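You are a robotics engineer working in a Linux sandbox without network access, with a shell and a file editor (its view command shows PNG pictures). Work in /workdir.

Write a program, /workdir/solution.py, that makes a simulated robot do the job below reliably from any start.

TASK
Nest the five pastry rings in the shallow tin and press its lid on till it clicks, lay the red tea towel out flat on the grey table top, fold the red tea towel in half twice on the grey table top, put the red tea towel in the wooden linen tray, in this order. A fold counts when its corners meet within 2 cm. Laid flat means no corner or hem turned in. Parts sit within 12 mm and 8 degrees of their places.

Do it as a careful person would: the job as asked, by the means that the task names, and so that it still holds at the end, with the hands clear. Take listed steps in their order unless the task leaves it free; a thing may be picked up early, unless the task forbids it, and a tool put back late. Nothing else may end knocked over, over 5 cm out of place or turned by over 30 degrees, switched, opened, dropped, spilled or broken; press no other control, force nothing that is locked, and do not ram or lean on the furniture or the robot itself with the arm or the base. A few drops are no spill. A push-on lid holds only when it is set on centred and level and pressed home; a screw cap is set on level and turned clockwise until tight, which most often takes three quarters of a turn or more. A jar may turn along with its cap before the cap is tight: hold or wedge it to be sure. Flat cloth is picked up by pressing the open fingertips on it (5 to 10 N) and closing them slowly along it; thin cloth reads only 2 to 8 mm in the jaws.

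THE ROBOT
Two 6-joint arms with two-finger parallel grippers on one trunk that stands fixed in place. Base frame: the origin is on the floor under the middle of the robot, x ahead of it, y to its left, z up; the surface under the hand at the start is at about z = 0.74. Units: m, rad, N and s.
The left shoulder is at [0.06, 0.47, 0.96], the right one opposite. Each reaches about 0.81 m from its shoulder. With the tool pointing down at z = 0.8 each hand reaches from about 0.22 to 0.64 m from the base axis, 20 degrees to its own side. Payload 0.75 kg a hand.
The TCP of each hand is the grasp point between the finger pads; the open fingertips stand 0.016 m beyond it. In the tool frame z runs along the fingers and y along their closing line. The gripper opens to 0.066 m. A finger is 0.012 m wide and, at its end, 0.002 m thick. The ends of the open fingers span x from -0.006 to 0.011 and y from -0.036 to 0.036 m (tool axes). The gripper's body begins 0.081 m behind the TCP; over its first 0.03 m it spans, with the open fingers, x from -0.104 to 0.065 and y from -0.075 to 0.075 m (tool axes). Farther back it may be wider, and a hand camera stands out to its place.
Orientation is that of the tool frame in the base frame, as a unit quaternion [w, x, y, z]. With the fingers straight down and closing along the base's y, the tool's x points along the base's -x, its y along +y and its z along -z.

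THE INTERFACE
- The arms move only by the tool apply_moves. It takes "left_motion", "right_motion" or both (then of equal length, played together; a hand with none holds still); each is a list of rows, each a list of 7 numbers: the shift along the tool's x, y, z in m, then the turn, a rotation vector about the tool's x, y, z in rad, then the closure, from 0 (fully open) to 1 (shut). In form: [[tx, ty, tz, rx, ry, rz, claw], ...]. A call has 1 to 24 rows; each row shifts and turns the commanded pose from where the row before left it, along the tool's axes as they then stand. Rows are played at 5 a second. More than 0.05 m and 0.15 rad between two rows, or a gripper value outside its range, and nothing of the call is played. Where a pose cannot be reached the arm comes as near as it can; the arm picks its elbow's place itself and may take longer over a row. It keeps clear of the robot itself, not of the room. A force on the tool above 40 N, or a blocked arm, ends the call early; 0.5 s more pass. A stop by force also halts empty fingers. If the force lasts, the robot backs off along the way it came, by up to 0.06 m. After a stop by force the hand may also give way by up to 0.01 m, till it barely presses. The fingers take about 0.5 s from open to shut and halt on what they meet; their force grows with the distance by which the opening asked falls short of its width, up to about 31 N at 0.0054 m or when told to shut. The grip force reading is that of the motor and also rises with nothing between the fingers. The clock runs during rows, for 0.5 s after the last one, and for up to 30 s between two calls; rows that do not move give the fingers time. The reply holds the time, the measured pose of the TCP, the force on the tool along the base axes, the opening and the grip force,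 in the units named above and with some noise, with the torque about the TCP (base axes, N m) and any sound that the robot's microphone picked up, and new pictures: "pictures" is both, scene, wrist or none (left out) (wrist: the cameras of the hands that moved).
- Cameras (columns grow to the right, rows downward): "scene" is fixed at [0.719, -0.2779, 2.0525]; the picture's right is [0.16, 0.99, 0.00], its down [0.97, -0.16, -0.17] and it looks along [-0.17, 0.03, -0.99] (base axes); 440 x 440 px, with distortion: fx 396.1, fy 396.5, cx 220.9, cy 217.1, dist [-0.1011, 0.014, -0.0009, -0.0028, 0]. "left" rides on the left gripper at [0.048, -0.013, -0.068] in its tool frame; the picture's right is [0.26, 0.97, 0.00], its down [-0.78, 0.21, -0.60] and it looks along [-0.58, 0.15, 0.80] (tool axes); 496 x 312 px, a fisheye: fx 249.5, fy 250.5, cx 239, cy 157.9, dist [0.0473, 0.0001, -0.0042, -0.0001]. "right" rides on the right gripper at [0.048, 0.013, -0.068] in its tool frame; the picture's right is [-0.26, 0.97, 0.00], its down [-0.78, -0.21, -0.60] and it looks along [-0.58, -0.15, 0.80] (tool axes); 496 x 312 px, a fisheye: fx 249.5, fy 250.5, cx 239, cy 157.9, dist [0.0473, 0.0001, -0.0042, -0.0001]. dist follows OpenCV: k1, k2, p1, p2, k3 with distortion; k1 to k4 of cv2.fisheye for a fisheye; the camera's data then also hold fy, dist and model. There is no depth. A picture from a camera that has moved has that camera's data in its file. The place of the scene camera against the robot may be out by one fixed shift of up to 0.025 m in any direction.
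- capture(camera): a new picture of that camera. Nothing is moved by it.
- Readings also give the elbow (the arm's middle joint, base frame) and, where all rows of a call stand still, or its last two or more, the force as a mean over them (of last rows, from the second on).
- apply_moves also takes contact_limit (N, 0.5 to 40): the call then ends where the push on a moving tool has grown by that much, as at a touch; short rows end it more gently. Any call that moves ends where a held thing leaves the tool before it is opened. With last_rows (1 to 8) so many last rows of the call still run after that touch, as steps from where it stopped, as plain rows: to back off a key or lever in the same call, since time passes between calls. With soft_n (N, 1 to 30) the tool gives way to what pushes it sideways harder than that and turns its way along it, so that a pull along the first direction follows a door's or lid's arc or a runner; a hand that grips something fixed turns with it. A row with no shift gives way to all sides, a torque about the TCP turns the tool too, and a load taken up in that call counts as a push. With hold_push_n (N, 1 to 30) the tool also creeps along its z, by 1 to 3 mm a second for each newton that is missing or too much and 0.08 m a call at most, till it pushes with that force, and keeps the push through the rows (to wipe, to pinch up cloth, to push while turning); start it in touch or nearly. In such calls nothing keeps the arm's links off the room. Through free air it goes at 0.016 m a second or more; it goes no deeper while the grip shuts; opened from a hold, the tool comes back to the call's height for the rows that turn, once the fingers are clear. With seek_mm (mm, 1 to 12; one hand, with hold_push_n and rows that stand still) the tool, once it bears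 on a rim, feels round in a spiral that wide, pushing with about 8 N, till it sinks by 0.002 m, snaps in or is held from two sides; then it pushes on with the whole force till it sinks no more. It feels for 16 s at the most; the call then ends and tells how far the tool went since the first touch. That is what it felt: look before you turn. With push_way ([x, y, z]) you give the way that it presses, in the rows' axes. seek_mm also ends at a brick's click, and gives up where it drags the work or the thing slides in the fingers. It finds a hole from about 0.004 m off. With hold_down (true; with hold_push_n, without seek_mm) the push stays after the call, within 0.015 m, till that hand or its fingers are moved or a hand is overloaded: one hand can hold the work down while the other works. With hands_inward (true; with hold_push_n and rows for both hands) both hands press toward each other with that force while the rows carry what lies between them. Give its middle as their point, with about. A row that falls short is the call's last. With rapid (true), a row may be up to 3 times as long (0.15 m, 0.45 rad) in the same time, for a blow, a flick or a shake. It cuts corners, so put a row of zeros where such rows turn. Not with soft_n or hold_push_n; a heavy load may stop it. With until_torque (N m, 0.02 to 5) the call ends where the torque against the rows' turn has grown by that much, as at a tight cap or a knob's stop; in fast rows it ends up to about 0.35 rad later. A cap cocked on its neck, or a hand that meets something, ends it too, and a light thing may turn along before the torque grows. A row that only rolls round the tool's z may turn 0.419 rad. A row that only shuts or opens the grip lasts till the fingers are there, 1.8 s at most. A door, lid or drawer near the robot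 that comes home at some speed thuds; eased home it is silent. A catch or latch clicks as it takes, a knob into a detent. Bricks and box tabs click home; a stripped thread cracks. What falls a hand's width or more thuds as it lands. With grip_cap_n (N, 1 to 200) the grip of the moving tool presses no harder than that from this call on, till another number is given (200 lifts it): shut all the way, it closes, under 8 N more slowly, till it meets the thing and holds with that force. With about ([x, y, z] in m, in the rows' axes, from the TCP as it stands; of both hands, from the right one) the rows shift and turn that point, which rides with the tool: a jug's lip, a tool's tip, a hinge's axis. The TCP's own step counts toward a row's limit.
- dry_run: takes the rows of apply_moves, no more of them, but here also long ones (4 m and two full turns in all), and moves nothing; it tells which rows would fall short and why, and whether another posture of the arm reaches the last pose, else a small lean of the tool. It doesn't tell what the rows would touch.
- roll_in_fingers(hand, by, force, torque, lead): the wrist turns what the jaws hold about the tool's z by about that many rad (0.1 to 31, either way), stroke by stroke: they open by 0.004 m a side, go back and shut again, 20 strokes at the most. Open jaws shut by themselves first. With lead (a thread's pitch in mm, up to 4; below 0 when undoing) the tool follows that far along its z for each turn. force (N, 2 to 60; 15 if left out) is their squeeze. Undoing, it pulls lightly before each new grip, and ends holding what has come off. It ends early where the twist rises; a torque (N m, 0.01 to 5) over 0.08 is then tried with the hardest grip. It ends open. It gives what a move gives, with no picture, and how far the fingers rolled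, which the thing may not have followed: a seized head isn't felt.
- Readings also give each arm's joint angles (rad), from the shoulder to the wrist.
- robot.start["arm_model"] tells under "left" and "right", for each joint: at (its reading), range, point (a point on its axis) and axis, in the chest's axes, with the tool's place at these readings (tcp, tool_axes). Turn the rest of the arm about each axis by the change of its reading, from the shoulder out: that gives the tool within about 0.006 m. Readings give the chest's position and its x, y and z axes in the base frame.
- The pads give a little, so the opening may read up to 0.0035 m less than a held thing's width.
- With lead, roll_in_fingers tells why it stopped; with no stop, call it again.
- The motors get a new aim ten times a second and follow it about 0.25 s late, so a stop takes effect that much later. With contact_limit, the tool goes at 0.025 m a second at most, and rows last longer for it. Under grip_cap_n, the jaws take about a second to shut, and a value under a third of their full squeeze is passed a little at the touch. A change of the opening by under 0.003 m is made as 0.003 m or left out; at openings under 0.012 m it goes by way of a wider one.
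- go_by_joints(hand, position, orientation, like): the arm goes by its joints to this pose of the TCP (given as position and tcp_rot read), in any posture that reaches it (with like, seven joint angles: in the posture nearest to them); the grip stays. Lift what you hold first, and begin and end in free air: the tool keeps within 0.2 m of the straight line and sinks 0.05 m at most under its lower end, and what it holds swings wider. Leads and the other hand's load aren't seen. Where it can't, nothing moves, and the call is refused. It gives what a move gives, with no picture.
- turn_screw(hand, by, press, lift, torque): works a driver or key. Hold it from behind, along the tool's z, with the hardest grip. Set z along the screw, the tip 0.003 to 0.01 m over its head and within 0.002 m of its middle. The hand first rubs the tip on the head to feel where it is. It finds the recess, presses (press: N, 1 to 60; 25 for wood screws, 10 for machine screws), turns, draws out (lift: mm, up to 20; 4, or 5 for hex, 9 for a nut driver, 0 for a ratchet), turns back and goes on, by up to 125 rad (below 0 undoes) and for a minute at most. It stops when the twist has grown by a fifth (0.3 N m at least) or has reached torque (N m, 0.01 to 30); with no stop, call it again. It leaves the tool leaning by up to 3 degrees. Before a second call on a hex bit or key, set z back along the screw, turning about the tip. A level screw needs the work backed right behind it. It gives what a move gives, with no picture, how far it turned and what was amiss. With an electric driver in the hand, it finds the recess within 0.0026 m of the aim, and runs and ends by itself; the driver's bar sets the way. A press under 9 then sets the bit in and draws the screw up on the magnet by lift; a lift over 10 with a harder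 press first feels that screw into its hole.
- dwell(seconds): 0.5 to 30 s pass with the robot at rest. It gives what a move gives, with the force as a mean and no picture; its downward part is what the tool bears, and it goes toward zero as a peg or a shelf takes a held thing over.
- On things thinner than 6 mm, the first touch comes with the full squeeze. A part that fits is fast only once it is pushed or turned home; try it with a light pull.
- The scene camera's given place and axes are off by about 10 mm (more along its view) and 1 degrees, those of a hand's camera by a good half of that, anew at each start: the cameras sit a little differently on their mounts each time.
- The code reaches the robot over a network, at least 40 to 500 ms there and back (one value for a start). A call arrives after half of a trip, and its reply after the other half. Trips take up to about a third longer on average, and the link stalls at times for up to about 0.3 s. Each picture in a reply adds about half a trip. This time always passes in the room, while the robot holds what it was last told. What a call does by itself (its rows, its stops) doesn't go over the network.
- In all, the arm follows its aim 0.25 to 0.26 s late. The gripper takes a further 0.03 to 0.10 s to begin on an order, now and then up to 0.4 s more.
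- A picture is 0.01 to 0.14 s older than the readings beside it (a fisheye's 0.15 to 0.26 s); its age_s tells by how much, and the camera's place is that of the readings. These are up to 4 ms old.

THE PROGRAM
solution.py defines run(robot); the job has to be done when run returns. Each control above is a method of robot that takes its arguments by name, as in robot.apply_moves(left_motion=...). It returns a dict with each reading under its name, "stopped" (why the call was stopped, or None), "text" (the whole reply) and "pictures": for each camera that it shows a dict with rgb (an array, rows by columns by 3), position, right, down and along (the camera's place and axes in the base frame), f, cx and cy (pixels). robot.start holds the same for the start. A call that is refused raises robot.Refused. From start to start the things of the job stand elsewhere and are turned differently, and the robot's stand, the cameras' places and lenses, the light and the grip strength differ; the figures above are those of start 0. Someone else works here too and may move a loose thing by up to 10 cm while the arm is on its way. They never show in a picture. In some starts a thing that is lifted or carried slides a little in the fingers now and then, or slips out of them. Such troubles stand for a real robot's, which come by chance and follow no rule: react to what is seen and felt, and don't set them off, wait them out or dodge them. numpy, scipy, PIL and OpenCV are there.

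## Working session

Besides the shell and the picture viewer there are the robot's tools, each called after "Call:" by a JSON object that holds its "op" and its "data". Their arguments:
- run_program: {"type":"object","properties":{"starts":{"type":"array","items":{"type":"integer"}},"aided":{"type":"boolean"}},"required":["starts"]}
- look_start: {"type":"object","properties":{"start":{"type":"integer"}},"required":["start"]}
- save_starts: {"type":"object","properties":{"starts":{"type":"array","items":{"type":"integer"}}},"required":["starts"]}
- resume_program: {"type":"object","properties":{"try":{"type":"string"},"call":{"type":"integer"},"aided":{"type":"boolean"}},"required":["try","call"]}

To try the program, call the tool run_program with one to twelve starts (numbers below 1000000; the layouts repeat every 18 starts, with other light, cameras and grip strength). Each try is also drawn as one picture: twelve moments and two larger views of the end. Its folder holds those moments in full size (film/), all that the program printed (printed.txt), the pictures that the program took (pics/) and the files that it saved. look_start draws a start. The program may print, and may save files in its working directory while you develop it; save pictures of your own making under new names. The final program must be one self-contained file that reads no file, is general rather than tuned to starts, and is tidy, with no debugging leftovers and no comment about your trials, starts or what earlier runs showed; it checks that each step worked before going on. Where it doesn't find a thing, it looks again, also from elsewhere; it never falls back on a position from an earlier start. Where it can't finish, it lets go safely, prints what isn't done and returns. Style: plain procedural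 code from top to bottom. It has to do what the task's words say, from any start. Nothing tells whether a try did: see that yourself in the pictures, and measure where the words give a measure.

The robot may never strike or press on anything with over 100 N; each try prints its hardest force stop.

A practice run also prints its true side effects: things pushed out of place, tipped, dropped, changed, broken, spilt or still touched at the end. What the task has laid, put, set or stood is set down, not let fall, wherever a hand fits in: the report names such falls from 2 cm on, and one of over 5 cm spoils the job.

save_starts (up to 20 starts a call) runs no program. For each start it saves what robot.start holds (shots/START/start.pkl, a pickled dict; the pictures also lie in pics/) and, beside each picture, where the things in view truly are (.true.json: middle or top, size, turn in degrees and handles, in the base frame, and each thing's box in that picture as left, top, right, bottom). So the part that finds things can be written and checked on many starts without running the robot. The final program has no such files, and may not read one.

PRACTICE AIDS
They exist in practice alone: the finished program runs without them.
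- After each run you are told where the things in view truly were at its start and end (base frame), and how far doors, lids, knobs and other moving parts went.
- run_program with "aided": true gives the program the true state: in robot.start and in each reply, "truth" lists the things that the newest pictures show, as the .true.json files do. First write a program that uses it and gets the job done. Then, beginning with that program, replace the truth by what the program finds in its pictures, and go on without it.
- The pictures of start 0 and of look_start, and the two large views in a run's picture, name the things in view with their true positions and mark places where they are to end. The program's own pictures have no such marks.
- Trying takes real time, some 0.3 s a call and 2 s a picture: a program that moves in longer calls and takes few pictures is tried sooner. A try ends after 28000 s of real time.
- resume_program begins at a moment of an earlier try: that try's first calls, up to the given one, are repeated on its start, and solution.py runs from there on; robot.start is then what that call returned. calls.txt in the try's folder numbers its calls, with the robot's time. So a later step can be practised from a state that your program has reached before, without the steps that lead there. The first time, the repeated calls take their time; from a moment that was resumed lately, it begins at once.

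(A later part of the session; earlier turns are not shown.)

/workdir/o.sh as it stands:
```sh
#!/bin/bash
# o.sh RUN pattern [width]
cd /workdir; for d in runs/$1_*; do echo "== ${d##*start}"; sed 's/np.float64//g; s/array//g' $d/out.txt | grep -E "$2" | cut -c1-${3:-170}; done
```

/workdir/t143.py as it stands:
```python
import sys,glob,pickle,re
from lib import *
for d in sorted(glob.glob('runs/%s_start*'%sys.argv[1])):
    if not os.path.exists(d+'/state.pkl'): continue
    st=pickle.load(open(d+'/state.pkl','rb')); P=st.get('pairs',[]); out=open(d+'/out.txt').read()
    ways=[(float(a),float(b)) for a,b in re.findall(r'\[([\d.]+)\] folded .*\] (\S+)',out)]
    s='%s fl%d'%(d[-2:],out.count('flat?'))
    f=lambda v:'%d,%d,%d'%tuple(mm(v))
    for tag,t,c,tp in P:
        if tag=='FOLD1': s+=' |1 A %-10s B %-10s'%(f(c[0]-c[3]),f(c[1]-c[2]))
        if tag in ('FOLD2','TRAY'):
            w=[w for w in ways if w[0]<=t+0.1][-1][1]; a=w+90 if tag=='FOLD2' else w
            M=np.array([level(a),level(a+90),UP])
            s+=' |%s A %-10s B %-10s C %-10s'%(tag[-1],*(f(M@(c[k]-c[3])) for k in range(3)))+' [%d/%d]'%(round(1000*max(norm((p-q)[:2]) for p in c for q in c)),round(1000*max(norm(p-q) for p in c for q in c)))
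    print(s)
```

Call:
{"op": "run_program", "data": {"starts": [36,39,41,43,44,45,46,47,48,49,61,72], "aided": true}}

```text
start 36: the program ran to its end; ended at 473 s after 259 calls; force stops 0; side effects: none; picture: runs/130_start36/film.png
truly, at the start (base frame, m): shallow tin middle [0.339, 0.064, 0.759], turned 12.0 degrees; purple pastry ring middle [0.43, 0.159, 0.767], turned 83.0 degrees; blue pastry ring middle [0.223, 0.054, 0.767], turned -85.0 degrees; green pastry ring middle [0.226, 0.109, 0.767], turned 100.0 degrees; yellow pastry ring middle [0.298, 0.187, 0.767], turned 65.0 degrees; red pastry ring middle [0.439, 0.094, 0.767], turned 114.0 degrees; deep tin lid middle [0.594, 0.084, 0.772], turned 84.0 degrees; red tea towel middle [0.387, -0.171, 0.757], its own corners [[0.265, -0.097, 0.77], [0.3, -0.291, 0.741], [0.528, -0.259, 0.755], [0.511, -0.104, 0.741]], 25% lying open; grey table top top [0.548, -0.173, 0.74], turned -90.0 degrees; linen tray top [0.399, -0.49, 0.746], turned -100.0 degrees; pastry board middle [0.311, 0.111, 0.746], turned -85.0 degrees; wooden linen tray middle [0.399, -0.49, 0.757], turned -100.0 degrees; wooden coaster middle [0.548, 0.128, 0.744], turned -83.0 degrees
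truly, at the end (base frame, m): shallow tin middle [0.339, 0.064, 0.759], turned 12.0 degrees; purple pastry ring middle [0.43, 0.159, 0.767], turned 83.0 degrees; blue pastry ring middle [0.223, 0.054, 0.767], turned -85.0 degrees; green pastry ring middle [0.226, 0.109, 0.767], turned 100.0 degrees; yellow pastry ring middle [0.298, 0.187, 0.767], turned 65.0 degrees; red pastry ring middle [0.439, 0.094, 0.767], turned 114.0 degrees; deep tin lid middle [0.594, 0.084, 0.772], turned 84.0 degrees; red tea towel middle [0.393, -0.496, 0.752], its own corners [[0.513, -0.424, 0.748], [0.528, -0.429, 0.753], [0.524, -0.432, 0.752], [0.515, -0.429, 0.747]], 25% lying open; grey table top top [0.548, -0.173, 0.74], turned -90.0 degrees; linen tray top [0.401, -0.481, 0.746], turned -93.0 degrees; pastry board middle [0.311, 0.111, 0.746], turned -85.0 degrees; wooden linen tray middle [0.401, -0.481, 0.757], turned -93.0 degrees; blue washing tub middle [0.536, 0.331, 0.772], turned -89.0 degrees; wooden coaster middle [0.548, 0.128, 0.744], turned -83.0 degrees

start 39: the program ran to its end; ended at 538 s after 255 calls; force stops 0; side effects: none; picture: runs/130_start39/film.png
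truly, at the start (base frame, m): shallow tin middle [0.328, 0.092, 0.759], turned -90.0 degrees; purple pastry ring middle [0.382, 0.162, 0.767], turned -27.0 degrees; blue pastry ring middle [0.212, 0.119, 0.767], turned -48.0 degrees; green pastry ring middle [0.258, 0.227, 0.767], turned -80.0 degrees; yellow pastry ring middle [0.219, 0.047, 0.767], turned -6.0 degrees; red pastry ring middle [0.341, 0.226, 0.767], turned 83.0 degrees; deep tin lid middle [0.55, 0.166, 0.773], turned -95.0 degrees; red tea towel middle [0.387, -0.171, 0.757], its own corners [[0.265, -0.097, 0.77], [0.3, -0.291, 0.741], [0.526, -0.248, 0.761], [0.511, -0.104, 0.741]], 24% lying open; grey table top top [0.548, -0.173, 0.74], turned -90.0 degrees; linen tray top [0.4, -0.418, 0.746], turned -78.0 degrees; pastry board middle [0.328, 0.137, 0.746], turned -90.0 degrees; wooden linen tray middle [0.4, -0.418, 0.757], turned -78.0 degrees; wooden coaster middle [0.588, 0.133, 0.744], turned -73.0 degrees; blue washing tub middle [0.568, 0.342, 0.772], turned -90.0 degrees
truly, at the end (base frame, m): shallow tin middle [0.328, 0.092, 0.759], turned -90.0 degrees; purple pastry ring middle [0.382, 0.162, 0.767], turned -27.0 degrees; blue pastry ring middle [0.212, 0.119, 0.767], turned -48.0 degrees; green pastry ring middle [0.258, 0.227, 0.767], turned -80.0 degrees; yellow pastry ring middle [0.2, 0.046, 0.763], turned -6.0 degrees; red pastry ring middle [0.341, 0.226, 0.767], turned 83.0 degrees; deep tin lid middle [0.55, 0.166, 0.773], turned -95.0 degrees; red tea towel middle [0.403, -0.408, 0.752], its own corners [[0.517, -0.32, 0.753], [0.522, -0.32, 0.757], [0.52, -0.339, 0.758], [0.516, -0.319, 0.747]], 26% lying open; grey table top top [0.548, -0.173, 0.74], turned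 -90.0 degrees; linen tray top [0.409, -0.415, 0.746], turned -88.0 degrees; pastry board middle [0.328, 0.137, 0.746], turned -90.0 degrees; wooden linen tray middle [0.409, -0.415, 0.757], turned -88.0 degrees; blue washing tub middle [0.568, 0.342, 0.772], turned -90.0 degrees; wooden coaster middle [0.588, 0.133, 0.744], turned -73.0 degrees

start 41: the program ran to its end; ended at 537 s after 287 calls; force stops 0; side effects: none; picture: runs/130_start41/film.png
truly, at the start (base frame, m): shallow tin middle [0.338, 0.166, 0.759], turned -108.0 degrees; purple pastry ring middle [0.456, 0.371, 0.752], turned 179.0 degrees; blue pastry ring middle [0.243, 0.141, 0.761], turned 46.0 degrees; green pastry ring middle [0.257, 0.271, 0.767], turned -37.0 degrees; yellow pastry ring middle [0.371, 0.332, 0.767], turned -79.0 degrees; red pastry ring middle [0.486, 0.227, 0.767], turned -75.0 degrees; deep tin lid middle [0.625, 0.229, 0.771], turned 159.0 degrees; red tea towel middle [0.437, -0.071, 0.757], its own corners [[0.315, 0.003, 0.77], [0.35, -0.191, 0.741], [0.578, -0.159, 0.755], [0.561, -0.004, 0.741]], 25% lying open; grey table top top [0.598, -0.073, 0.74], turned -90.0 degrees; linen tray top [0.438, -0.357, 0.746], turned -74.0 degrees; pastry board middle [0.376, 0.244, 0.746], turned -92.0 degrees; wooden coaster middle [0.585, 0.176, 0.744], turned -92.0 degrees; wooden linen tray middle [0.438, -0.357, 0.757], turned -74.0 degrees; blue washing tub middle [0.618, 0.442, 0.772], turned -90.0 degrees
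truly, at the end (base frame, m): shallow tin middle [0.338, 0.166, 0.759], turned -108.0 degrees; purple pastry ring middle [0.456, 0.371, 0.752], turned 179.0 degrees; blue pastry ring middle [0.243, 0.141, 0.761], turned 46.0 degrees; green pastry ring middle [0.257, 0.271, 0.767], turned -37.0 degrees; yellow pastry ring middle [0.371, 0.332, 0.767], turned -79.0 degrees; red pastry ring middle [0.486, 0.227, 0.767], turned -75.0 degrees; deep tin lid middle [0.625, 0.229, 0.771], turned 159.0 degrees; red tea towel middle [0.445, -0.357, 0.751], its own corners [[0.548, -0.257, 0.754], [0.555, -0.264, 0.756], [0.548, -0.275, 0.761], [0.549, -0.257, 0.747]], 26% lying open; grey table top top [0.598, -0.073, 0.74], turned -90.0 degrees; linen tray top [0.442, -0.358, 0.746], turned -83.0 degrees; pastry board middle [0.376, 0.244, 0.746], turned -92.0 degrees; wooden linen tray middle [0.442, -0.358, 0.757], turned -83.0 degrees; wooden coaster middle [0.585, 0.176, 0.744], turned -92.0 degrees; blue washing tub middle [0.618, 0.442, 0.772], turned -90.0 degrees

start 43: the program ran to its end; ended at 562 s after 284 calls; force stops 0; side effects: linen tray was pushed out of place; picture: runs/130_start43/film.png
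truly, at the start (base frame, m): shallow tin middle [0.401, 0.094, 0.759], turned -3.0 degrees; purple pastry ring middle [0.465, 0.269, 0.767], turned 14.0 degrees; blue pastry ring middle [0.29, 0.167, 0.767], turned -96.0 degrees; green pastry ring middle [0.25, 0.262, 0.767], turned -18.0 degrees; yellow pastry ring middle [0.323, 0.269, 0.767], turned -131.0 degrees; red pastry ring middle [0.487, 0.156, 0.767], turned 73.0 degrees; deep tin lid middle [0.595, 0.187, 0.775], turned 37.0 degrees; red tea towel middle [0.437, -0.121, 0.757], its own corners [[0.315, -0.047, 0.77], [0.35, -0.241, 0.741], [0.578, -0.209, 0.755], [0.561, -0.054, 0.741]], 25% lying open; grey table top top [0.598, -0.123, 0.74], turned -90.0 degrees; linen tray top [0.422, -0.475, 0.746], turned -81.0 degrees; pastry board middle [0.378, 0.187, 0.746], turned -90.0 degrees; wooden linen tray middle [0.422, -0.475, 0.757], turned -81.0 degrees; wooden coaster middle [0.614, 0.172, 0.744], turned -68.0 degrees
truly, at the end (base frame, m): shallow tin middle [0.401, 0.094, 0.759], turned -3.0 degrees; purple pastry ring middle [0.465, 0.269, 0.767], turned 14.0 degrees; blue pastry ring middle [0.29, 0.167, 0.767], turned -96.0 degrees; green pastry ring middle [0.25, 0.262, 0.767], turned -18.0 degrees; yellow pastry ring middle [0.323, 0.269, 0.767], turned -131.0 degrees; red pastry ring middle [0.487, 0.156, 0.767], turned 73.0 degrees; deep tin lid middle [0.595, 0.187, 0.775], turned 37.0 degrees; red tea towel middle [0.409, -0.109, 0.745], its own corners [[0.51, -0.012, 0.742], [0.517, -0.004, 0.741], [0.517, -0.01, 0.753], [0.504, -0.013, 0.741]], 27% lying open; grey table top top [0.598, -0.123, 0.74], turned -90.0 degrees; linen tray top [0.432, -0.545, 0.746], turned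 -83.0 degrees; pastry board middle [0.378, 0.187, 0.746], turned -90.0 degrees; wooden linen tray middle [0.432, -0.545, 0.757], turned -83.0 degrees; wooden coaster middle [0.614, 0.172, 0.744], turned -68.0 degrees; blue washing tub middle [0.632, 0.391, 0.772], turned -90.0 degrees

start 44: the program ran to its end; ended at 511 s after 241 calls; force stops 0; side effects: none; picture: runs/130_start44/film.png
truly, at the start (base frame, m): shallow tin middle [0.366, 0.179, 0.759], turned -88.0 degrees; purple pastry ring middle [0.493, 0.307, 0.767], turned 92.0 degrees; blue pastry ring middle [0.278, 0.152, 0.767], turned 23.0 degrees; green pastry ring middle [0.437, 0.336, 0.762], turned 56.0 degrees; yellow pastry ring middle [0.27, 0.272, 0.767], turned -86.0 degrees; red pastry ring middle [0.499, 0.171, 0.767], turned -44.0 degrees; deep tin lid middle [0.632, 0.175, 0.773], turned -2.0 degrees; red tea towel middle [0.437, -0.071, 0.757], its own corners [[0.315, 0.003, 0.77], [0.35, -0.191, 0.741], [0.578, -0.159, 0.755], [0.561, -0.004, 0.741]], 25% lying open; grey table top top [0.598, -0.073, 0.74], turned -90.0 degrees; linen tray top [0.421, -0.427, 0.746], turned -108.0 degrees; pastry board middle [0.364, 0.224, 0.746], turned -88.0 degrees; wooden coaster middle [0.572, 0.179, 0.744], turned -100.0 degrees
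truly, at the end (base frame, m): shallow tin middle [0.366, 0.179, 0.759], turned -88.0 degrees; purple pastry ring middle [0.493, 0.307, 0.767], turned 92.0 degrees; blue pastry ring middle [0.278, 0.152, 0.767], turned 23.0 degrees; green pastry ring middle [0.437, 0.336, 0.762], turned 56.0 degrees; yellow pastry ring middle [0.27, 0.272, 0.767], turned -86.0 degrees; red pastry ring middle [0.499, 0.171, 0.767], turned -44.0 degrees; deep tin lid middle [0.632, 0.175, 0.773], turned -2.0 degrees; red tea towel middle [0.413, -0.439, 0.753], its own corners [[0.532, -0.379, 0.749], [0.539, -0.362, 0.747], [0.537, -0.375, 0.753], [0.539, -0.372, 0.747]], 26% lying open; grey table top top [0.598, -0.073, 0.74], turned -90.0 degrees; linen tray top [0.421, -0.425, 0.746], turned -101.0 degrees; pastry board middle [0.364, 0.224, 0.746], turned -88.0 degrees; wooden linen tray middle [0.421, -0.425, 0.757], turned -101.0 degrees; wooden coaster middle [0.572, 0.179, 0.744], turned -100.0 degrees

start 45: the program ran to its end; ended at 468 s after 247 calls; force stops 0; side effects: none; picture: runs/130_start45/film.png
truly, at the start (base frame, m): shallow tin middle [0.371, 0.085, 0.757], turned -116.0 degrees; purple pastry ring middle [0.408, 0.191, 0.767], turned 13.0 degrees; blue pastry ring middle [0.28, 0.094, 0.767], turned -166.0 degrees; green pastry ring middle [0.308, 0.259, 0.767], turned -14.0 degrees; yellow pastry ring middle [0.332, 0.179, 0.767], turned -163.0 degrees; red pastry ring middle [0.502, 0.132, 0.767], turned 20.0 degrees; deep tin lid middle [0.632, 0.151, 0.772], turned -173.0 degrees; red tea towel middle [0.437, -0.121, 0.757], its own corners [[0.315, -0.047, 0.77], [0.35, -0.241, 0.741], [0.578, -0.209, 0.755],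 [0.561, -0.054, 0.741]], 25% lying open; grey table top top [0.598, -0.123, 0.74], turned -90.0 degrees; linen tray top [0.411, -0.522, 0.746], turned -81.0 degrees; wooden linen tray middle [0.411, -0.522, 0.757], turned -81.0 degrees; pastry board middle [0.378, 0.187, 0.746], turned -90.0 degrees
truly, at the end (base frame, m): shallow tin middle [0.371, 0.085, 0.757], turned -116.0 degrees; purple pastry ring middle [0.408, 0.191, 0.767], turned 13.0 degrees; blue pastry ring middle [0.28, 0.094, 0.767], turned -166.0 degrees; green pastry ring middle [0.308, 0.259, 0.767], turned -14.0 degrees; yellow pastry ring middle [0.332, 0.179, 0.767], turned -163.0 degrees; red pastry ring middle [0.502, 0.132, 0.767], turned 20.0 degrees; deep tin lid middle [0.632, 0.151, 0.772], turned -173.0 degrees; red tea towel middle [0.406, -0.516, 0.751], its own corners [[0.51, -0.43, 0.749], [0.509, -0.432, 0.751], [0.517, -0.415, 0.747], [0.524, -0.426, 0.747]], 27% lying open; grey table top top [0.598, -0.123, 0.74], turned -90.0 degrees; linen tray top [0.412, -0.514, 0.746], turned -82.0 degrees; pastry board middle [0.378, 0.187, 0.746], turned -90.0 degrees; wooden linen tray middle [0.412, -0.514, 0.757], turned -82.0 degrees; blue washing tub middle [0.586, 0.382, 0.772], turned -91.0 degrees

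start 46: the program ran to its end; ended at 453 s after 248 calls; force stops 0; side effects: none; picture: runs/130_start46/film.png
truly, at the start (base frame, m): shallow tin middle [0.297, 0.083, 0.757], turned -64.0 degrees; purple pastry ring middle [0.306, 0.219, 0.767], turned -155.0 degrees; blue pastry ring middle [0.301, 0.168, 0.767], turned -133.0 degrees; green pastry ring middle [0.281, 0.278, 0.767], turned -109.0 degrees; yellow pastry ring middle [0.389, 0.269, 0.767], turned 112.0 degrees; red pastry ring middle [0.476, 0.136, 0.767], turned -92.0 degrees; deep tin lid middle [0.636, 0.139, 0.773], turned -176.0 degrees; red tea towel middle [0.437, -0.121, 0.757], its own corners [[0.315, -0.048, 0.77], [0.35, -0.241, 0.741], [0.578, -0.209, 0.755], [0.561, -0.054, 0.741]], 25% lying open; grey table top top [0.598, -0.123, 0.74], turned -90.0 degrees; linen tray top [0.455, -0.428, 0.746], turned -114.0 degrees; pastry board middle [0.382, 0.183, 0.746], turned -92.0 degrees; wooden linen tray middle [0.455, -0.428, 0.757], turned -114.0 degrees
truly, at the end (base frame, m): shallow tin middle [0.297, 0.083, 0.757], turned -64.0 degrees; purple pastry ring middle [0.306, 0.219, 0.767], turned -155.0 degrees; blue pastry ring middle [0.301, 0.168, 0.767], turned -133.0 degrees; green pastry ring middle [0.281, 0.278, 0.767], turned -109.0 degrees; yellow pastry ring middle [0.389, 0.269, 0.767], turned 112.0 degrees; red pastry ring middle [0.476, 0.136, 0.767], turned -92.0 degrees; deep tin lid middle [0.636, 0.139, 0.773], turned -176.0 degrees; red tea towel middle [0.442, -0.442, 0.755], its own corners [[0.569, -0.42, 0.763], [0.585, -0.409, 0.757], [0.58, -0.414, 0.764], [0.572, -0.408, 0.747]], 25% lying open; grey table top top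 [0.598, -0.123, 0.74], turned -90.0 degrees; linen tray top [0.448, -0.426, 0.746], turned -99.0 degrees; pastry board middle [0.382, 0.183, 0.746], turned -92.0 degrees; wooden linen tray middle [0.448, -0.426, 0.757], turned -99.0 degrees; wooden coaster middle [0.61, 0.193, 0.744], turned -71.0 degrees; blue washing tub middle [0.645, 0.383, 0.772], turned -92.0 degrees

start 47: the program ran to its end; ended at 471 s after 251 calls; force stops 0; side effects: none; picture: runs/130_start47/film.png
truly, at the start (base frame, m): shallow tin middle [0.332, 0.1, 0.759], turned 13.0 degrees; purple pastry ring middle [0.261, 0.174, 0.767], turned -63.0 degrees; blue pastry ring middle [0.249, 0.092, 0.767], turned -169.0 degrees; green pastry ring middle [0.375, 0.183, 0.767], turned -49.0 degrees; yellow pastry ring middle [0.377, 0.275, 0.762], turned -71.0 degrees; red pastry ring middle [0.484, 0.217, 0.767], turned 163.0 degrees; deep tin lid middle [0.629, 0.218, 0.771], turned -122.0 degrees; red tea towel middle [0.437, -0.121, 0.757], its own corners [[0.315, -0.047, 0.77], [0.35, -0.241, 0.741], [0.578, -0.209, 0.755], [0.561, -0.054, 0.741]], 25% lying open; grey table top top [0.598, -0.123, 0.74], turned -90.0 degrees; linen tray top [0.441, -0.479, 0.746], turned -88.0 degrees; pastry board middle [0.363, 0.165, 0.746], turned -92.0 degrees; wooden linen tray middle [0.441, -0.479, 0.757], turned -88.0 degrees; wooden coaster middle [0.583, 0.167, 0.744], turned -92.0 degrees
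truly, at the end (base frame, m): shallow tin middle [0.332, 0.1, 0.759], turned 13.0 degrees; purple pastry ring middle [0.261, 0.174, 0.767], turned -63.0 degrees; blue pastry ring middle [0.249, 0.092, 0.767], turned -169.0 degrees; green pastry ring middle [0.375, 0.183, 0.767], turned -49.0 degrees; yellow pastry ring middle [0.377, 0.275, 0.762], turned -71.0 degrees; red pastry ring middle [0.484, 0.217, 0.767], turned 163.0 degrees; deep tin lid middle [0.629, 0.218, 0.771], turned -122.0 degrees; red tea towel middle [0.436, -0.483, 0.754], its own corners [[0.551, -0.408, 0.753], [0.547, -0.408, 0.754], [0.56, -0.409, 0.753], [0.551, -0.402, 0.747]], 24% lying open; grey table top top [0.598, -0.123, 0.74], turned -90.0 degrees; linen tray top [0.443, -0.474, 0.746], turned -89.0 degrees; pastry board middle [0.363, 0.165, 0.746], turned -92.0 degrees; wooden linen tray middle [0.443, -0.474, 0.757], turned -89.0 degrees; wooden coaster middle [0.583, 0.167, 0.744], turned -92.0 degrees; blue washing tub middle [0.651, 0.38, 0.772], turned -91.0 degrees

start 48: the program ran to its end; ended at 499 s after 255 calls; force stops 0; side effects: none; picture: runs/130_start48/film.png
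truly, at the start (base frame, m): shallow tin middle [0.381, 0.109, 0.759], turned 143.0 degrees; purple pastry ring middle [0.295, 0.259, 0.767], turned -95.0 degrees; blue pastry ring middle [0.294, 0.105, 0.767], turned 61.0 degrees; green pastry ring middle [0.239, 0.279, 0.763], turned -2.0 degrees; yellow pastry ring middle [0.378, 0.242, 0.767], turned 103.0 degrees; red pastry ring middle [0.262, 0.198, 0.767], turned 162.0 degrees; deep tin lid middle [0.567, 0.167, 0.775], turned -17.0 degrees; red tea towel middle [0.437, -0.121, 0.757], its own corners [[0.315, -0.047, 0.77], [0.35, -0.241, 0.741], [0.578, -0.209, 0.755], [0.561, -0.054, 0.741]], 25% lying open; grey table top top [0.598, -0.123, 0.74], turned -90.0 degrees; linen tray top [0.424, -0.471, 0.746], turned -84.0 degrees; pastry board middle [0.357, 0.174, 0.746], turned -94.0 degrees; wooden linen tray middle [0.424, -0.471, 0.757], turned -84.0 degrees; wooden coaster middle [0.59, 0.167, 0.744], turned -114.0 degrees
truly, at the end (base frame, m): shallow tin middle [0.381, 0.109, 0.759], turned 143.0 degrees; purple pastry ring middle [0.295, 0.259, 0.767], turned -95.0 degrees; blue pastry ring middle [0.294, 0.105, 0.767], turned 61.0 degrees; green pastry ring middle [0.239, 0.279, 0.763], turned -3.0 degrees; yellow pastry ring middle [0.378, 0.242, 0.767], turned 103.0 degrees; red pastry ring middle [0.262, 0.198, 0.767], turned 162.0 degrees; deep tin lid middle [0.567, 0.167, 0.775], turned -17.0 degrees; red tea towel middle [0.427, -0.488, 0.754], its own corners [[0.555, -0.431, 0.752], [0.556, -0.43, 0.756], [0.561, -0.44, 0.764], [0.554, -0.43, 0.747]], 23% lying open; grey table top top [0.598, -0.123, 0.74], turned -90.0 degrees; linen tray top [0.428, -0.469, 0.746], turned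 -87.0 degrees; pastry board middle [0.357, 0.174, 0.746], turned -94.0 degrees; wooden linen tray middle [0.428, -0.469, 0.757], turned -87.0 degrees; wooden coaster middle [0.59, 0.167, 0.744], turned -114.0 degrees; blue washing tub middle [0.605, 0.388, 0.772], turned -92.0 degrees

start 49: the program ran to its end; ended at 467 s after 250 calls; force stops 0; side effects: none; picture: runs/130_start49/film.png
truly, at the start (base frame, m): shallow tin middle [0.378, 0.142, 0.759], turned -90.0 degrees; purple pastry ring middle [0.451, 0.268, 0.767], turned 160.0 degrees; blue pastry ring middle [0.286, 0.187, 0.767], turned -111.0 degrees; green pastry ring middle [0.247, 0.089, 0.762], turned 102.0 degrees; yellow pastry ring middle [0.368, 0.223, 0.767], turned 149.0 degrees; red pastry ring middle [0.498, 0.116, 0.767], turned -30.0 degrees; deep tin lid middle [0.548, 0.223, 0.771], turned 54.0 degrees; red tea towel middle [0.437, -0.121, 0.757], its own corners [[0.315, -0.047, 0.77], [0.35, -0.241, 0.741], [0.578, -0.209, 0.755], [0.561, -0.054, 0.741]], 25% lying open; grey table top top [0.598, -0.123, 0.74], turned -90.0 degrees; linen tray top [0.452, -0.434, 0.746], turned -78.0 degrees; pastry board middle [0.378, 0.187, 0.746], turned -90.0 degrees; wooden coaster middle [0.588, 0.167, 0.744], turned -90.0 degrees; blue washing tub middle [0.63, 0.388, 0.772], turned -91.0 degrees; wooden linen tray middle [0.452, -0.434, 0.757], turned -78.0 degrees
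truly, at the end (base frame, m): shallow tin middle [0.378, 0.142, 0.759], turned -90.0 degrees; purple pastry ring middle [0.451, 0.268, 0.767], turned 160.0 degrees; blue pastry ring middle [0.286, 0.187, 0.767], turned -111.0 degrees; green pastry ring middle [0.224, 0.106, 0.761], turned 99.0 degrees; yellow pastry ring middle [0.368, 0.223, 0.767], turned 149.0 degrees; red pastry ring middle [0.501, 0.119, 0.767], turned -26.0 degrees; deep tin lid middle [0.548, 0.223, 0.771], turned 54.0 degrees; red tea towel middle [0.469, -0.442, 0.753], its own corners [[0.578, -0.354, 0.751], [0.584, -0.372, 0.756], [0.586, -0.376, 0.755], [0.586, -0.356, 0.747]], 25% lying open; grey table top top [0.598, -0.123, 0.74], turned -90.0 degrees; linen tray top [0.457, -0.431, 0.746], turned -84.0 degrees; pastry board middle [0.378, 0.187, 0.746], turned -90.0 degrees; wooden linen tray middle [0.457, -0.431, 0.757], turned -84.0 degrees; wooden coaster middle [0.588, 0.167, 0.744], turned -90.0 degrees; blue washing tub middle [0.63, 0.388, 0.772], turned -91.0 degrees

start 61: the program ran to its end; ended at 465 s after 245 calls; force stops 0; side effects: none; picture: runs/130_start61/film.png
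truly, at the start (base frame, m): shallow tin middle [0.401, 0.094, 0.759], turned -3.0 degrees; purple pastry ring middle [0.465, 0.269, 0.767], turned 14.0 degrees; blue pastry ring middle [0.29, 0.167, 0.767], turned -96.0 degrees; green pastry ring middle [0.25, 0.262, 0.767], turned -18.0 degrees; yellow pastry ring middle [0.323, 0.269, 0.767], turned -131.0 degrees; red pastry ring middle [0.487, 0.156, 0.767], turned 73.0 degrees; deep tin lid middle [0.595, 0.187, 0.775], turned 37.0 degrees; red tea towel middle [0.437, -0.121, 0.757], its own corners [[0.315, -0.047, 0.77], [0.35, -0.241, 0.741], [0.578, -0.209, 0.755], [0.561, -0.054, 0.741]], 25% lying open; grey table top top [0.598, -0.123, 0.74], turned -90.0 degrees; linen tray top [0.422, -0.475, 0.746], turned -81.0 degrees; pastry board middle [0.378, 0.187, 0.746], turned -90.0 degrees; wooden linen tray middle [0.422, -0.475, 0.757], turned -81.0 degrees
truly, at the end (base frame, m): shallow tin middle [0.401, 0.094, 0.759], turned -3.0 degrees; purple pastry ring middle [0.465, 0.269, 0.767], turned 14.0 degrees; blue pastry ring middle [0.29, 0.167, 0.767], turned -96.0 degrees; green pastry ring middle [0.25, 0.262, 0.767], turned -18.0 degrees; yellow pastry ring middle [0.323, 0.269, 0.767], turned -131.0 degrees; red pastry ring middle [0.487, 0.156, 0.767], turned 73.0 degrees; deep tin lid middle [0.595, 0.187, 0.775], turned 37.0 degrees; red tea towel middle [0.424, -0.469, 0.751], its own corners [[0.535, -0.374, 0.747], [0.545, -0.373, 0.749], [0.533, -0.39, 0.756], [0.524, -0.376, 0.747]], 26% lying open; grey table top top [0.598, -0.123, 0.74], turned -90.0 degrees; linen tray top [0.428, -0.471, 0.746], turned -86.0 degrees; pastry board middle [0.378, 0.187, 0.746], turned -90.0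 degrees; wooden linen tray middle [0.428, -0.471, 0.757], turned -86.0 degrees; wooden coaster middle [0.614, 0.172, 0.744], turned -68.0 degrees; blue washing tub middle [0.632, 0.391, 0.772], turned -90.0 degrees

start 72: the program ran to its end; ended at 508 s after 253 calls; force stops 0; side effects: none; picture: runs/130_start72/film.png
truly, at the start (base frame, m): shallow tin middle [0.339, 0.064, 0.759], turned 12.0 degrees; purple pastry ring middle [0.43, 0.159, 0.767], turned 83.0 degrees; blue pastry ring middle [0.223, 0.054, 0.767], turned -85.0 degrees; green pastry ring middle [0.226, 0.109, 0.767], turned 100.0 degrees; yellow pastry ring middle [0.298, 0.187, 0.767], turned 65.0 degrees; red pastry ring middle [0.439, 0.094, 0.767], turned 114.0 degrees; deep tin lid middle [0.594, 0.084, 0.772], turned 84.0 degrees; red tea towel middle [0.387, -0.171, 0.757], its own corners [[0.265, -0.097, 0.77], [0.3, -0.291, 0.741], [0.528, -0.259, 0.755], [0.511, -0.104, 0.741]], 25% lying open; grey table top top [0.548, -0.173, 0.74], turned -90.0 degrees; linen tray top [0.399, -0.49, 0.746], turned -100.0 degrees; pastry board middle [0.311, 0.111, 0.746], turned -85.0 degrees; wooden coaster middle [0.548, 0.128, 0.744], turned -83.0 degrees; wooden linen tray middle [0.399, -0.49, 0.757], turned -100.0 degrees; blue washing tub middle [0.536, 0.331, 0.772], turned -89.0 degrees
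truly, at the end (base frame, m): shallow tin middle [0.339, 0.064, 0.759], turned 12.0 degrees; purple pastry ring middle [0.43, 0.159, 0.767], turned 83.0 degrees; blue pastry ring middle [0.223, 0.054, 0.767], turned -85.0 degrees; green pastry ring middle [0.226, 0.109, 0.767], turned 100.0 degrees; yellow pastry ring middle [0.298, 0.187, 0.767], turned 65.0 degrees; red pastry ring middle [0.439, 0.094, 0.767], turned 114.0 degrees; deep tin lid middle [0.594, 0.084, 0.772], turned 84.0 degrees; red tea towel middle [0.399, -0.478, 0.751], its own corners [[0.509, -0.408, 0.747], [0.539, -0.387, 0.747], [0.527, -0.408, 0.75], [0.512, -0.415, 0.747]], 29% lying open; grey table top top [0.548, -0.173, 0.74], turned -90.0 degrees; linen tray top [0.4, -0.485, 0.746], turned -93.0 degrees; pastry board middle [0.311, 0.111, 0.746], turned -85.0 degrees; wooden linen tray middle [0.4, -0.485, 0.757], turned -93.0 degrees; blue washing tub middle [0.536, 0.331, 0.772], turned -89.0 degrees; wooden coaster middle [0.548, 0.128, 0.744], turned -83.0 degrees
```

```bash
cd /workdir && python3 t143.py 130; ./o.sh 130 'flat\?|Error|short|backing' 230 | cut -c1-250
```

```text
36 fl1 |1 A -7,3,7     B -7,20,4    |2 A 5,2,0      B 4,-10,5    C 8,-5,5     [13/14] |Y A 5,2,1      B 1,-13,6    C -3,-9,5    [16/17]
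39 fl1 |1 A -7,1,15    B -11,25,14  |2 A 4,3,7      B -1,-4,11   C 0,5,15     [9/16] |Y A -1,-1,6    B -2,-6,10   C -20,1,11   [20/23]
41 fl2 |1 A -12,-3,19  B -13,31,11  |2 A 6,4,7      B -5,-3,10   C -1,11,14   [14/18] |Y A 0,1,7      B -8,-4,9    C -17,5,14   [18/23]
43 fl3 |1 A 5,-10,3    B -8,17,15   |2 A -1,-7,1    B 6,-16,0    C 2,-13,11   [17/17]
44 fl1 |1 A -13,2,13   B -23,19,12  |2 A 7,6,3      B 32,-4,0    C 19,10,9    [32/32] |Y A -8,6,2     B 10,1,0     C -3,2,6     [18/18]
45 fl1 |1 A -21,1,16   B -15,23,7   |2 A 8,13,2     B 4,11,3     C 16,0,0     [16/16] |Y A -2,14,2    B -3,16,4    C 12,5,0     [19/19]
46 fl1 |1 A -8,-4,14   B -12,10,9   |2 A 6,3,5      B 5,0,7      C 6,1,8      [6/10] |Y A -12,1,16   B 1,-13,10   C -5,-9,17   [19/20]
47 fl1 |1 A 0,-12,11   B -22,11,4   |2 A -6,0,7     B -1,3,8     C 0,1,10     [6/10] |Y A -6,0,6     B -6,4,7     C -8,-8,6    [13/13]
48 fl1 |1 A -6,-1,13   B -17,12,3   |2 A 6,0,7      B 11,2,8     C 4,3,23     [11/24] |Y A -1,-1,5    B 0,-2,9     C -11,-5,17  [12/21]
49 fl1 |1 A -7,0,17    B -13,18,4   |2 A 5,-1,1     B 13,-6,6    C 12,-5,7    [15/16] |Y A 4,7,4      B -15,5,9    C -20,4,8    [23/24]
61 fl1 |1 A 4,-10,18   B -2,16,10   |2 A 4,-8,1     B 5,-24,2    C 9,-10,5    [24/24] |Y A 0,-11,0    B -1,-21,2   C -15,-6,9   [21/22]
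72 fl1 |1 A -11,8,17   B -9,21,16   |2 A 12,5,0     B 37,-24,0   C 35,-9,2    [44/44] |Y A 7,3,0      B 29,-26,0   C 7,-15,3    [39/39]
== 36
[70.0] backing off left -7.199999999999999
[149.3] flat? [[0.214, -0.025], [0.219, -0.371], [0.731, -0.356], [0.727, -0.004]] sides [0.346 0.512 0.352 0.514] tucked [np.False_, np.False_, np.False_, np.False_] area 1.01 scores [0.88 0.96 0.93 0.94]
[380.5] backing off right -9.3
== 39
[135.2] backing off right -10.600000000000001
[145.3] backing off right -9.0
[169.3] flat? [[0.207, 0.001], [0.213, -0.328], [0.71, -0.328], [0.714, 0.024]] sides [0.329 0.497 0.352 0.508] tucked [np.False_, np.False_, np.False_, np.False_] area 1.00 scores [0.91 0.8  0.92 0.93]
[282.5] backing off left -7.199999999999999
[341.9] a move fell short: stopped in row 6 (left hand): the held thing left the tool; the commanded pose is now the measured one
== 41
[95.1] a move fell short: stopped in row 6 (left hand): the held thing left the tool; the commanded pose is now the measured one
[146.7] flat? [[0.234, 0.071], [0.259, -0.265], [0.747, -0.262], [0.748, 0.088]] sides [0.336 0.488 0.35  0.514] tucked [np.True_, np.False_, np.False_, np.False_] area 0.99 scores [0.87 0.85 0.91 0.94]
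[201.2] backing off left -7.5
[223.2] flat? [[0.234, 0.068], [0.249, -0.272], [0.749, -0.265], [0.749, 0.084]] sides [0.341 0.501 0.349 0.515] tucked [np.False_, np.False_, np.False_, np.False_] area 1.00 scores [0.91 0.91 0.93 0.94]
[310.7] backing off right -9.399999999999999
[441.0] backing off left -10.3
[449.9] backing off left -8.899999999999999
== 43
[72.7] backing off left -11.2
[90.8] backing off right -10.399999999999999
[154.1] flat? [[0.247, 0.027], [0.256, -0.314], [0.772, -0.306], [0.772, 0.052]] sides [0.341 0.516 0.357 0.526] tucked [np.True_, np.False_, np.False_, np.False_] area 1.04 scores [0.82 0.9  0.89 0.94]
[230.6] flat? [[0.234, 0.022], [0.272, -0.326], [0.762, -0.305], [0.753, 0.05]] sides [0.349 0.49  0.355 0.519] tucked [np.True_, np.False_, np.False_, np.False_] area 1.03 scores [0.91 0.75 0.89 0.95]
[254.8] a move fell short: stopped in row 6 (left hand): the held thing left the tool; the commanded pose is now the measured one
[306.7] flat? [[0.251, 0.023], [0.249, -0.313], [0.759, -0.321], [0.751, 0.033]] sides [0.336 0.51  0.353 0.5  ] tucked [np.False_, np.False_, np.False_, np.False_] area 1.01 scores [0.86 0.87 0.89 0.94]
[524.0] backing off left -12.2
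[534.9] backing off left -13.5
[561.4] Error lse {h: claw for h in goals}, **options)
    if S['reading']['clock'] > S.get('limit', 1e9): raise RuntimeError('time limit')
RuntimeError: time limit
== 44
[76.8] backing off left -8.3
[161.4] flat? [[0.253, 0.078], [0.251, -0.272], [0.757, -0.28], [0.765, 0.072]] sides [0.35  0.506 0.352 0.512] tucked [np.False_, np.False_, np.False_, np.False_] area 1.01 scores [0.89 0.93 0.94 0.9 ]
[233.9] backing off right -9.3
[405.5] backing off left -12.8
== 45
[151.9] flat? [[0.239, 0.023], [0.254, -0.325], [0.763, -0.304], [0.748, 0.043]] sides [0.348 0.509 0.348 0.51 ] tucked [np.False_, np.False_, np.False_, np.False_] area 1.00 scores [0.88 0.96 0.93 0.94]
[381.0] backing off left -7.199999999999999
== 46
[71.6] backing off left -11.600000000000001
[128.2] backing off left -9.100000000000001
[149.6] flat? [[0.245, 0.016], [0.261, -0.332], [0.773, -0.309], [0.758, 0.043]] sides [0.349 0.512 0.353 0.514] tucked [np.False_, np.False_, np.False_, np.False_] area 1.02 scores [0.89 0.9  0.94 0.94]
[233.3] backing off right -7.5
[435.3] a move fell short: stopped in row 6 (right hand): the held thing left the tool; the commanded pose is now the measured one
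== 47
[149.7] flat? [[0.247, 0.038], [0.262, -0.304], [0.771, -0.293], [0.761, 0.056]] sides [0.342 0.51  0.35  0.514] tucked [np.False_, np.False_, np.False_, np.False_] area 1.01 scores [0.91 0.86 0.94 0.94]
[253.7] backing off left -12.899999999999999
== 48
[159.0] flat? [[0.246, 0.044], [0.248, -0.295], [0.759, -0.297], [0.753, 0.049]] sides [0.338 0.511 0.346 0.507] tucked [np.False_, np.False_, np.False_, np.False_] area 1.01 scores [0.89 0.83 0.93 0.93]
[258.2] backing off left -9.899999999999999
[391.8] backing off left -9.8
== 49
[72.7] backing off left -12.399999999999999
[152.8] flat? [[0.246, 0.066], [0.242, -0.274], [0.755, -0.278], [0.751, 0.072]] sides [0.34  0.513 0.35  0.505] tucked [np.False_, np.False_, np.False_, np.False_] area 1.01 scores [0.89 0.85 0.92 0.93]
[237.8] backing off left -9.600000000000001
[291.7] a move fell short: stopped in row 6 (left hand): the held thing left the tool; the commanded pose is now the measured one
[448.5] a move fell short: stopped in row 6 (right hand): the held thing left the tool; the commanded pose is now the measured one
== 61
[72.0] backing off left -11.0
[151.9] flat? [[0.27, 0.024], [0.259, -0.309], [0.779, -0.33], [0.781, 0.025]] sides [0.334 0.521 0.355 0.512] tucked [np.False_, np.False_, np.False_, np.False_] area 1.02 scores [0.84 0.89 0.93 0.94]
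[241.3] backing off left -8.3
[250.7] backing off left -9.399999999999999
[293.3] a move fell short: stopped in row 6 (right hand): the held thing left the tool; the commanded pose is now the measured one
== 72
[56.1] backing off right -10.399999999999999
[155.4] flat? [[0.206, -0.033], [0.226, -0.382], [0.723, -0.364], [0.719, -0.012]] sides [0.35  0.497 0.352 0.513] tucked [np.False_, np.False_, np.False_, np.False_] area 1.02 scores [0.87 0.86 0.93 0.94]
```

```bash
cd /workdir && cat t160.py | head -40; python3 t160.py 130; grep -h "far corner 2" runs/130_start*/out.txt
```

```text
import sys,glob,pickle,re,os
from lib import *
for run in sys.argv[1:]:
  for d in sorted(glob.glob('runs/%s_start*'%run)):
    if not os.path.exists(d+'/state.pkl'): continue
    st=pickle.load(open(d+'/state.pkl','rb')); P=st.get('pairs',[]); out=open(d+'/out.txt').read()
    ways=[(float(a),float(b)) for a,b in re.findall(r'\[([\d.]+)\] folded .*\] (\S+)',out)]
    t2=[p for p in P if p[0]=='FOLD2']
    if not t2: continue
    t2=t2[0]; a=[w for w in ways if w[0]<=t2[1]][-1][1]+90
    M=np.array([level(a),level(a+90),UP]); f=lambda v:'%d,%d,%d'%tuple(mm(M@v))
    last=lambda tag:[p for p in P if p[0]==tag and p[1]<=t2[1]][-1]
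    dn=last('down'); ov=last('over'); sc=last('scraped 2'); pin=dn[3]['right']
    pin0=at_height(pin,TABLE)
    print(d[5:].replace('_start','/'),'sc C %-11s B %-11s'%(f(sc[2][2]-sc[3]['right']),f(sc[2][1]-sc[3]['right'])),'| dn z%2d C %-11s B %-11s D %-10s'%(mm(pin[2]-TABLE),f(dn[2][2]-pin0),f(dn[2][1]-pin0),f(dn[2][3]-pin0)),'| end C %-11s B %-11s D %-10s'%(f(t2[2][2]-pin0),f(t2[2][1]-pin0),f(t2[2][3]-pin0)), round(1000*max(norm((p-q)[:2]) for p in t2[2] for q in t2[2])))
130/36 sc C 2,-5,15     B -3,-2,31    | dn z 7 C -12,-4,20   B -17,-4,35   D 13,-27,1   | end C 16,-31,6    B 12,-37,6    D 8,-26,1    13
130/39 sc C -4,1,6      B -1,-5,29    | dn z10 C -5,2,16     B -19,-4,36   D 21,-26,1   | end C 20,-22,16   B 20,-31,12   D 21,-27,1   9
130/41 sc C -6,3,4      B 2,-5,19     | dn z 9 C -4,7,13     B -13,-4,29   D 23,-28,1   | end C 23,-20,15   B 19,-34,11   D 24,-31,1   14
130/43 sc C -8,-2,3     B -3,-3,35    | dn z10 C -7,-3,11    B -16,-12,40  D 15,-19,1   | end C 12,-37,12   B 17,-39,1    D 10,-23,1   17
130/44 sc C 0,-4,14     B -9,5,18     | dn z 9 C -14,-4,22   B -9,4,28     D 8,-28,1    | end C 32,-23,10   B 45,-37,1    D 13,-33,1   32
130/45 sc C -2,-3,26    B 4,-7,22     | dn z 8 C -6,-2,34    B -7,-10,30   D 16,-32,1   | end C 32,-35,1    B 20,-25,4    D 16,-36,1   16
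130/46 sc C 2,0,24      B 3,2,24      | dn z 7 C -6,2,30     B -6,1,31     D 24,-24,1   | end C 25,-24,9    B 24,-25,8    D 19,-25,1   6
130/47 sc C -6,1,25     B -6,3,25     | dn z 7 C -13,1,31    B -14,-2,31   D 24,-23,1   | end C 19,-27,11   B 19,-25,9    D 19,-28,1   6
130/48 sc C -1,-5,26    B -2,0,27     | dn z 6 C -13,-8,30   B -12,-9,31   D 13,-33,1   | end C 12,-32,24   B 19,-34,9    D 9,-35,1    11
130/49 sc C 4,1,27      B 6,0,27      | dn z 6 C -4,3,31     B -6,-2,31    D 21,-18,1   | end C 29,-27,8    B 30,-28,7    D 16,-22,1   15
130/61 sc C -10,-3,26   B -5,-7,31    | dn z12 C -14,-5,36   B -22,-13,37  D 11,-28,1   | end C 18,-38,6    B 14,-52,3    D 8,-28,1    24
130/72 sc C -5,0,29     B 6,-6,33     | dn z11 C -14,-1,39   B -20,-11,41  D -4,-32,1   | end C 35,-49,3    B 36,-63,1    D 0,-39,1    44
[311.4] far corner 2 [493, -298, 746] from guess [23, -25, 0] upper [4, 0, 0]
[354.8] far corner 2 [489, -263, 746] from guess [21, -12, 0] upper [1, -1, 0]
[371.5] far corner 2 [484, -193, 746] from guess [27, -21, 0] upper [1, 0, 0]
[458.9] far corner 2 [488, -213, 746] from guess [12, -2, 0] upper [6, -2, 0]
[331.3] far corner 2 [486, -181, 746] from guess [13, -7, 0] upper [5, 5, 0]
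[309.9] far corner 2 [494, -221, 746] from guess [18, 2, 0] upper [7, 13, 0]
[295.7] far corner 2 [517, -230, 746] from guess [26, 3, 0] upper [1, 0, 0]
[306.5] far corner 2 [484, -226, 746] from guess [11, -10, 0] upper [1, -2, 0]
[319.5] far corner 2 [501, -208, 746] from guess [15, -1, 0] upper [2, -2, 0]
[303.6] far corner 2 [501, -187, 746] from guess [26, 4, 0] upper [1, -1, 0]
[305.1] far corner 2 [509, -220, 746] from guess [32, -10, 0] upper [2, -8, 0]
[338.1] far corner 2 [499, -288, 746] from guess [32, -12, 0] upper [1, 0, 0]
```

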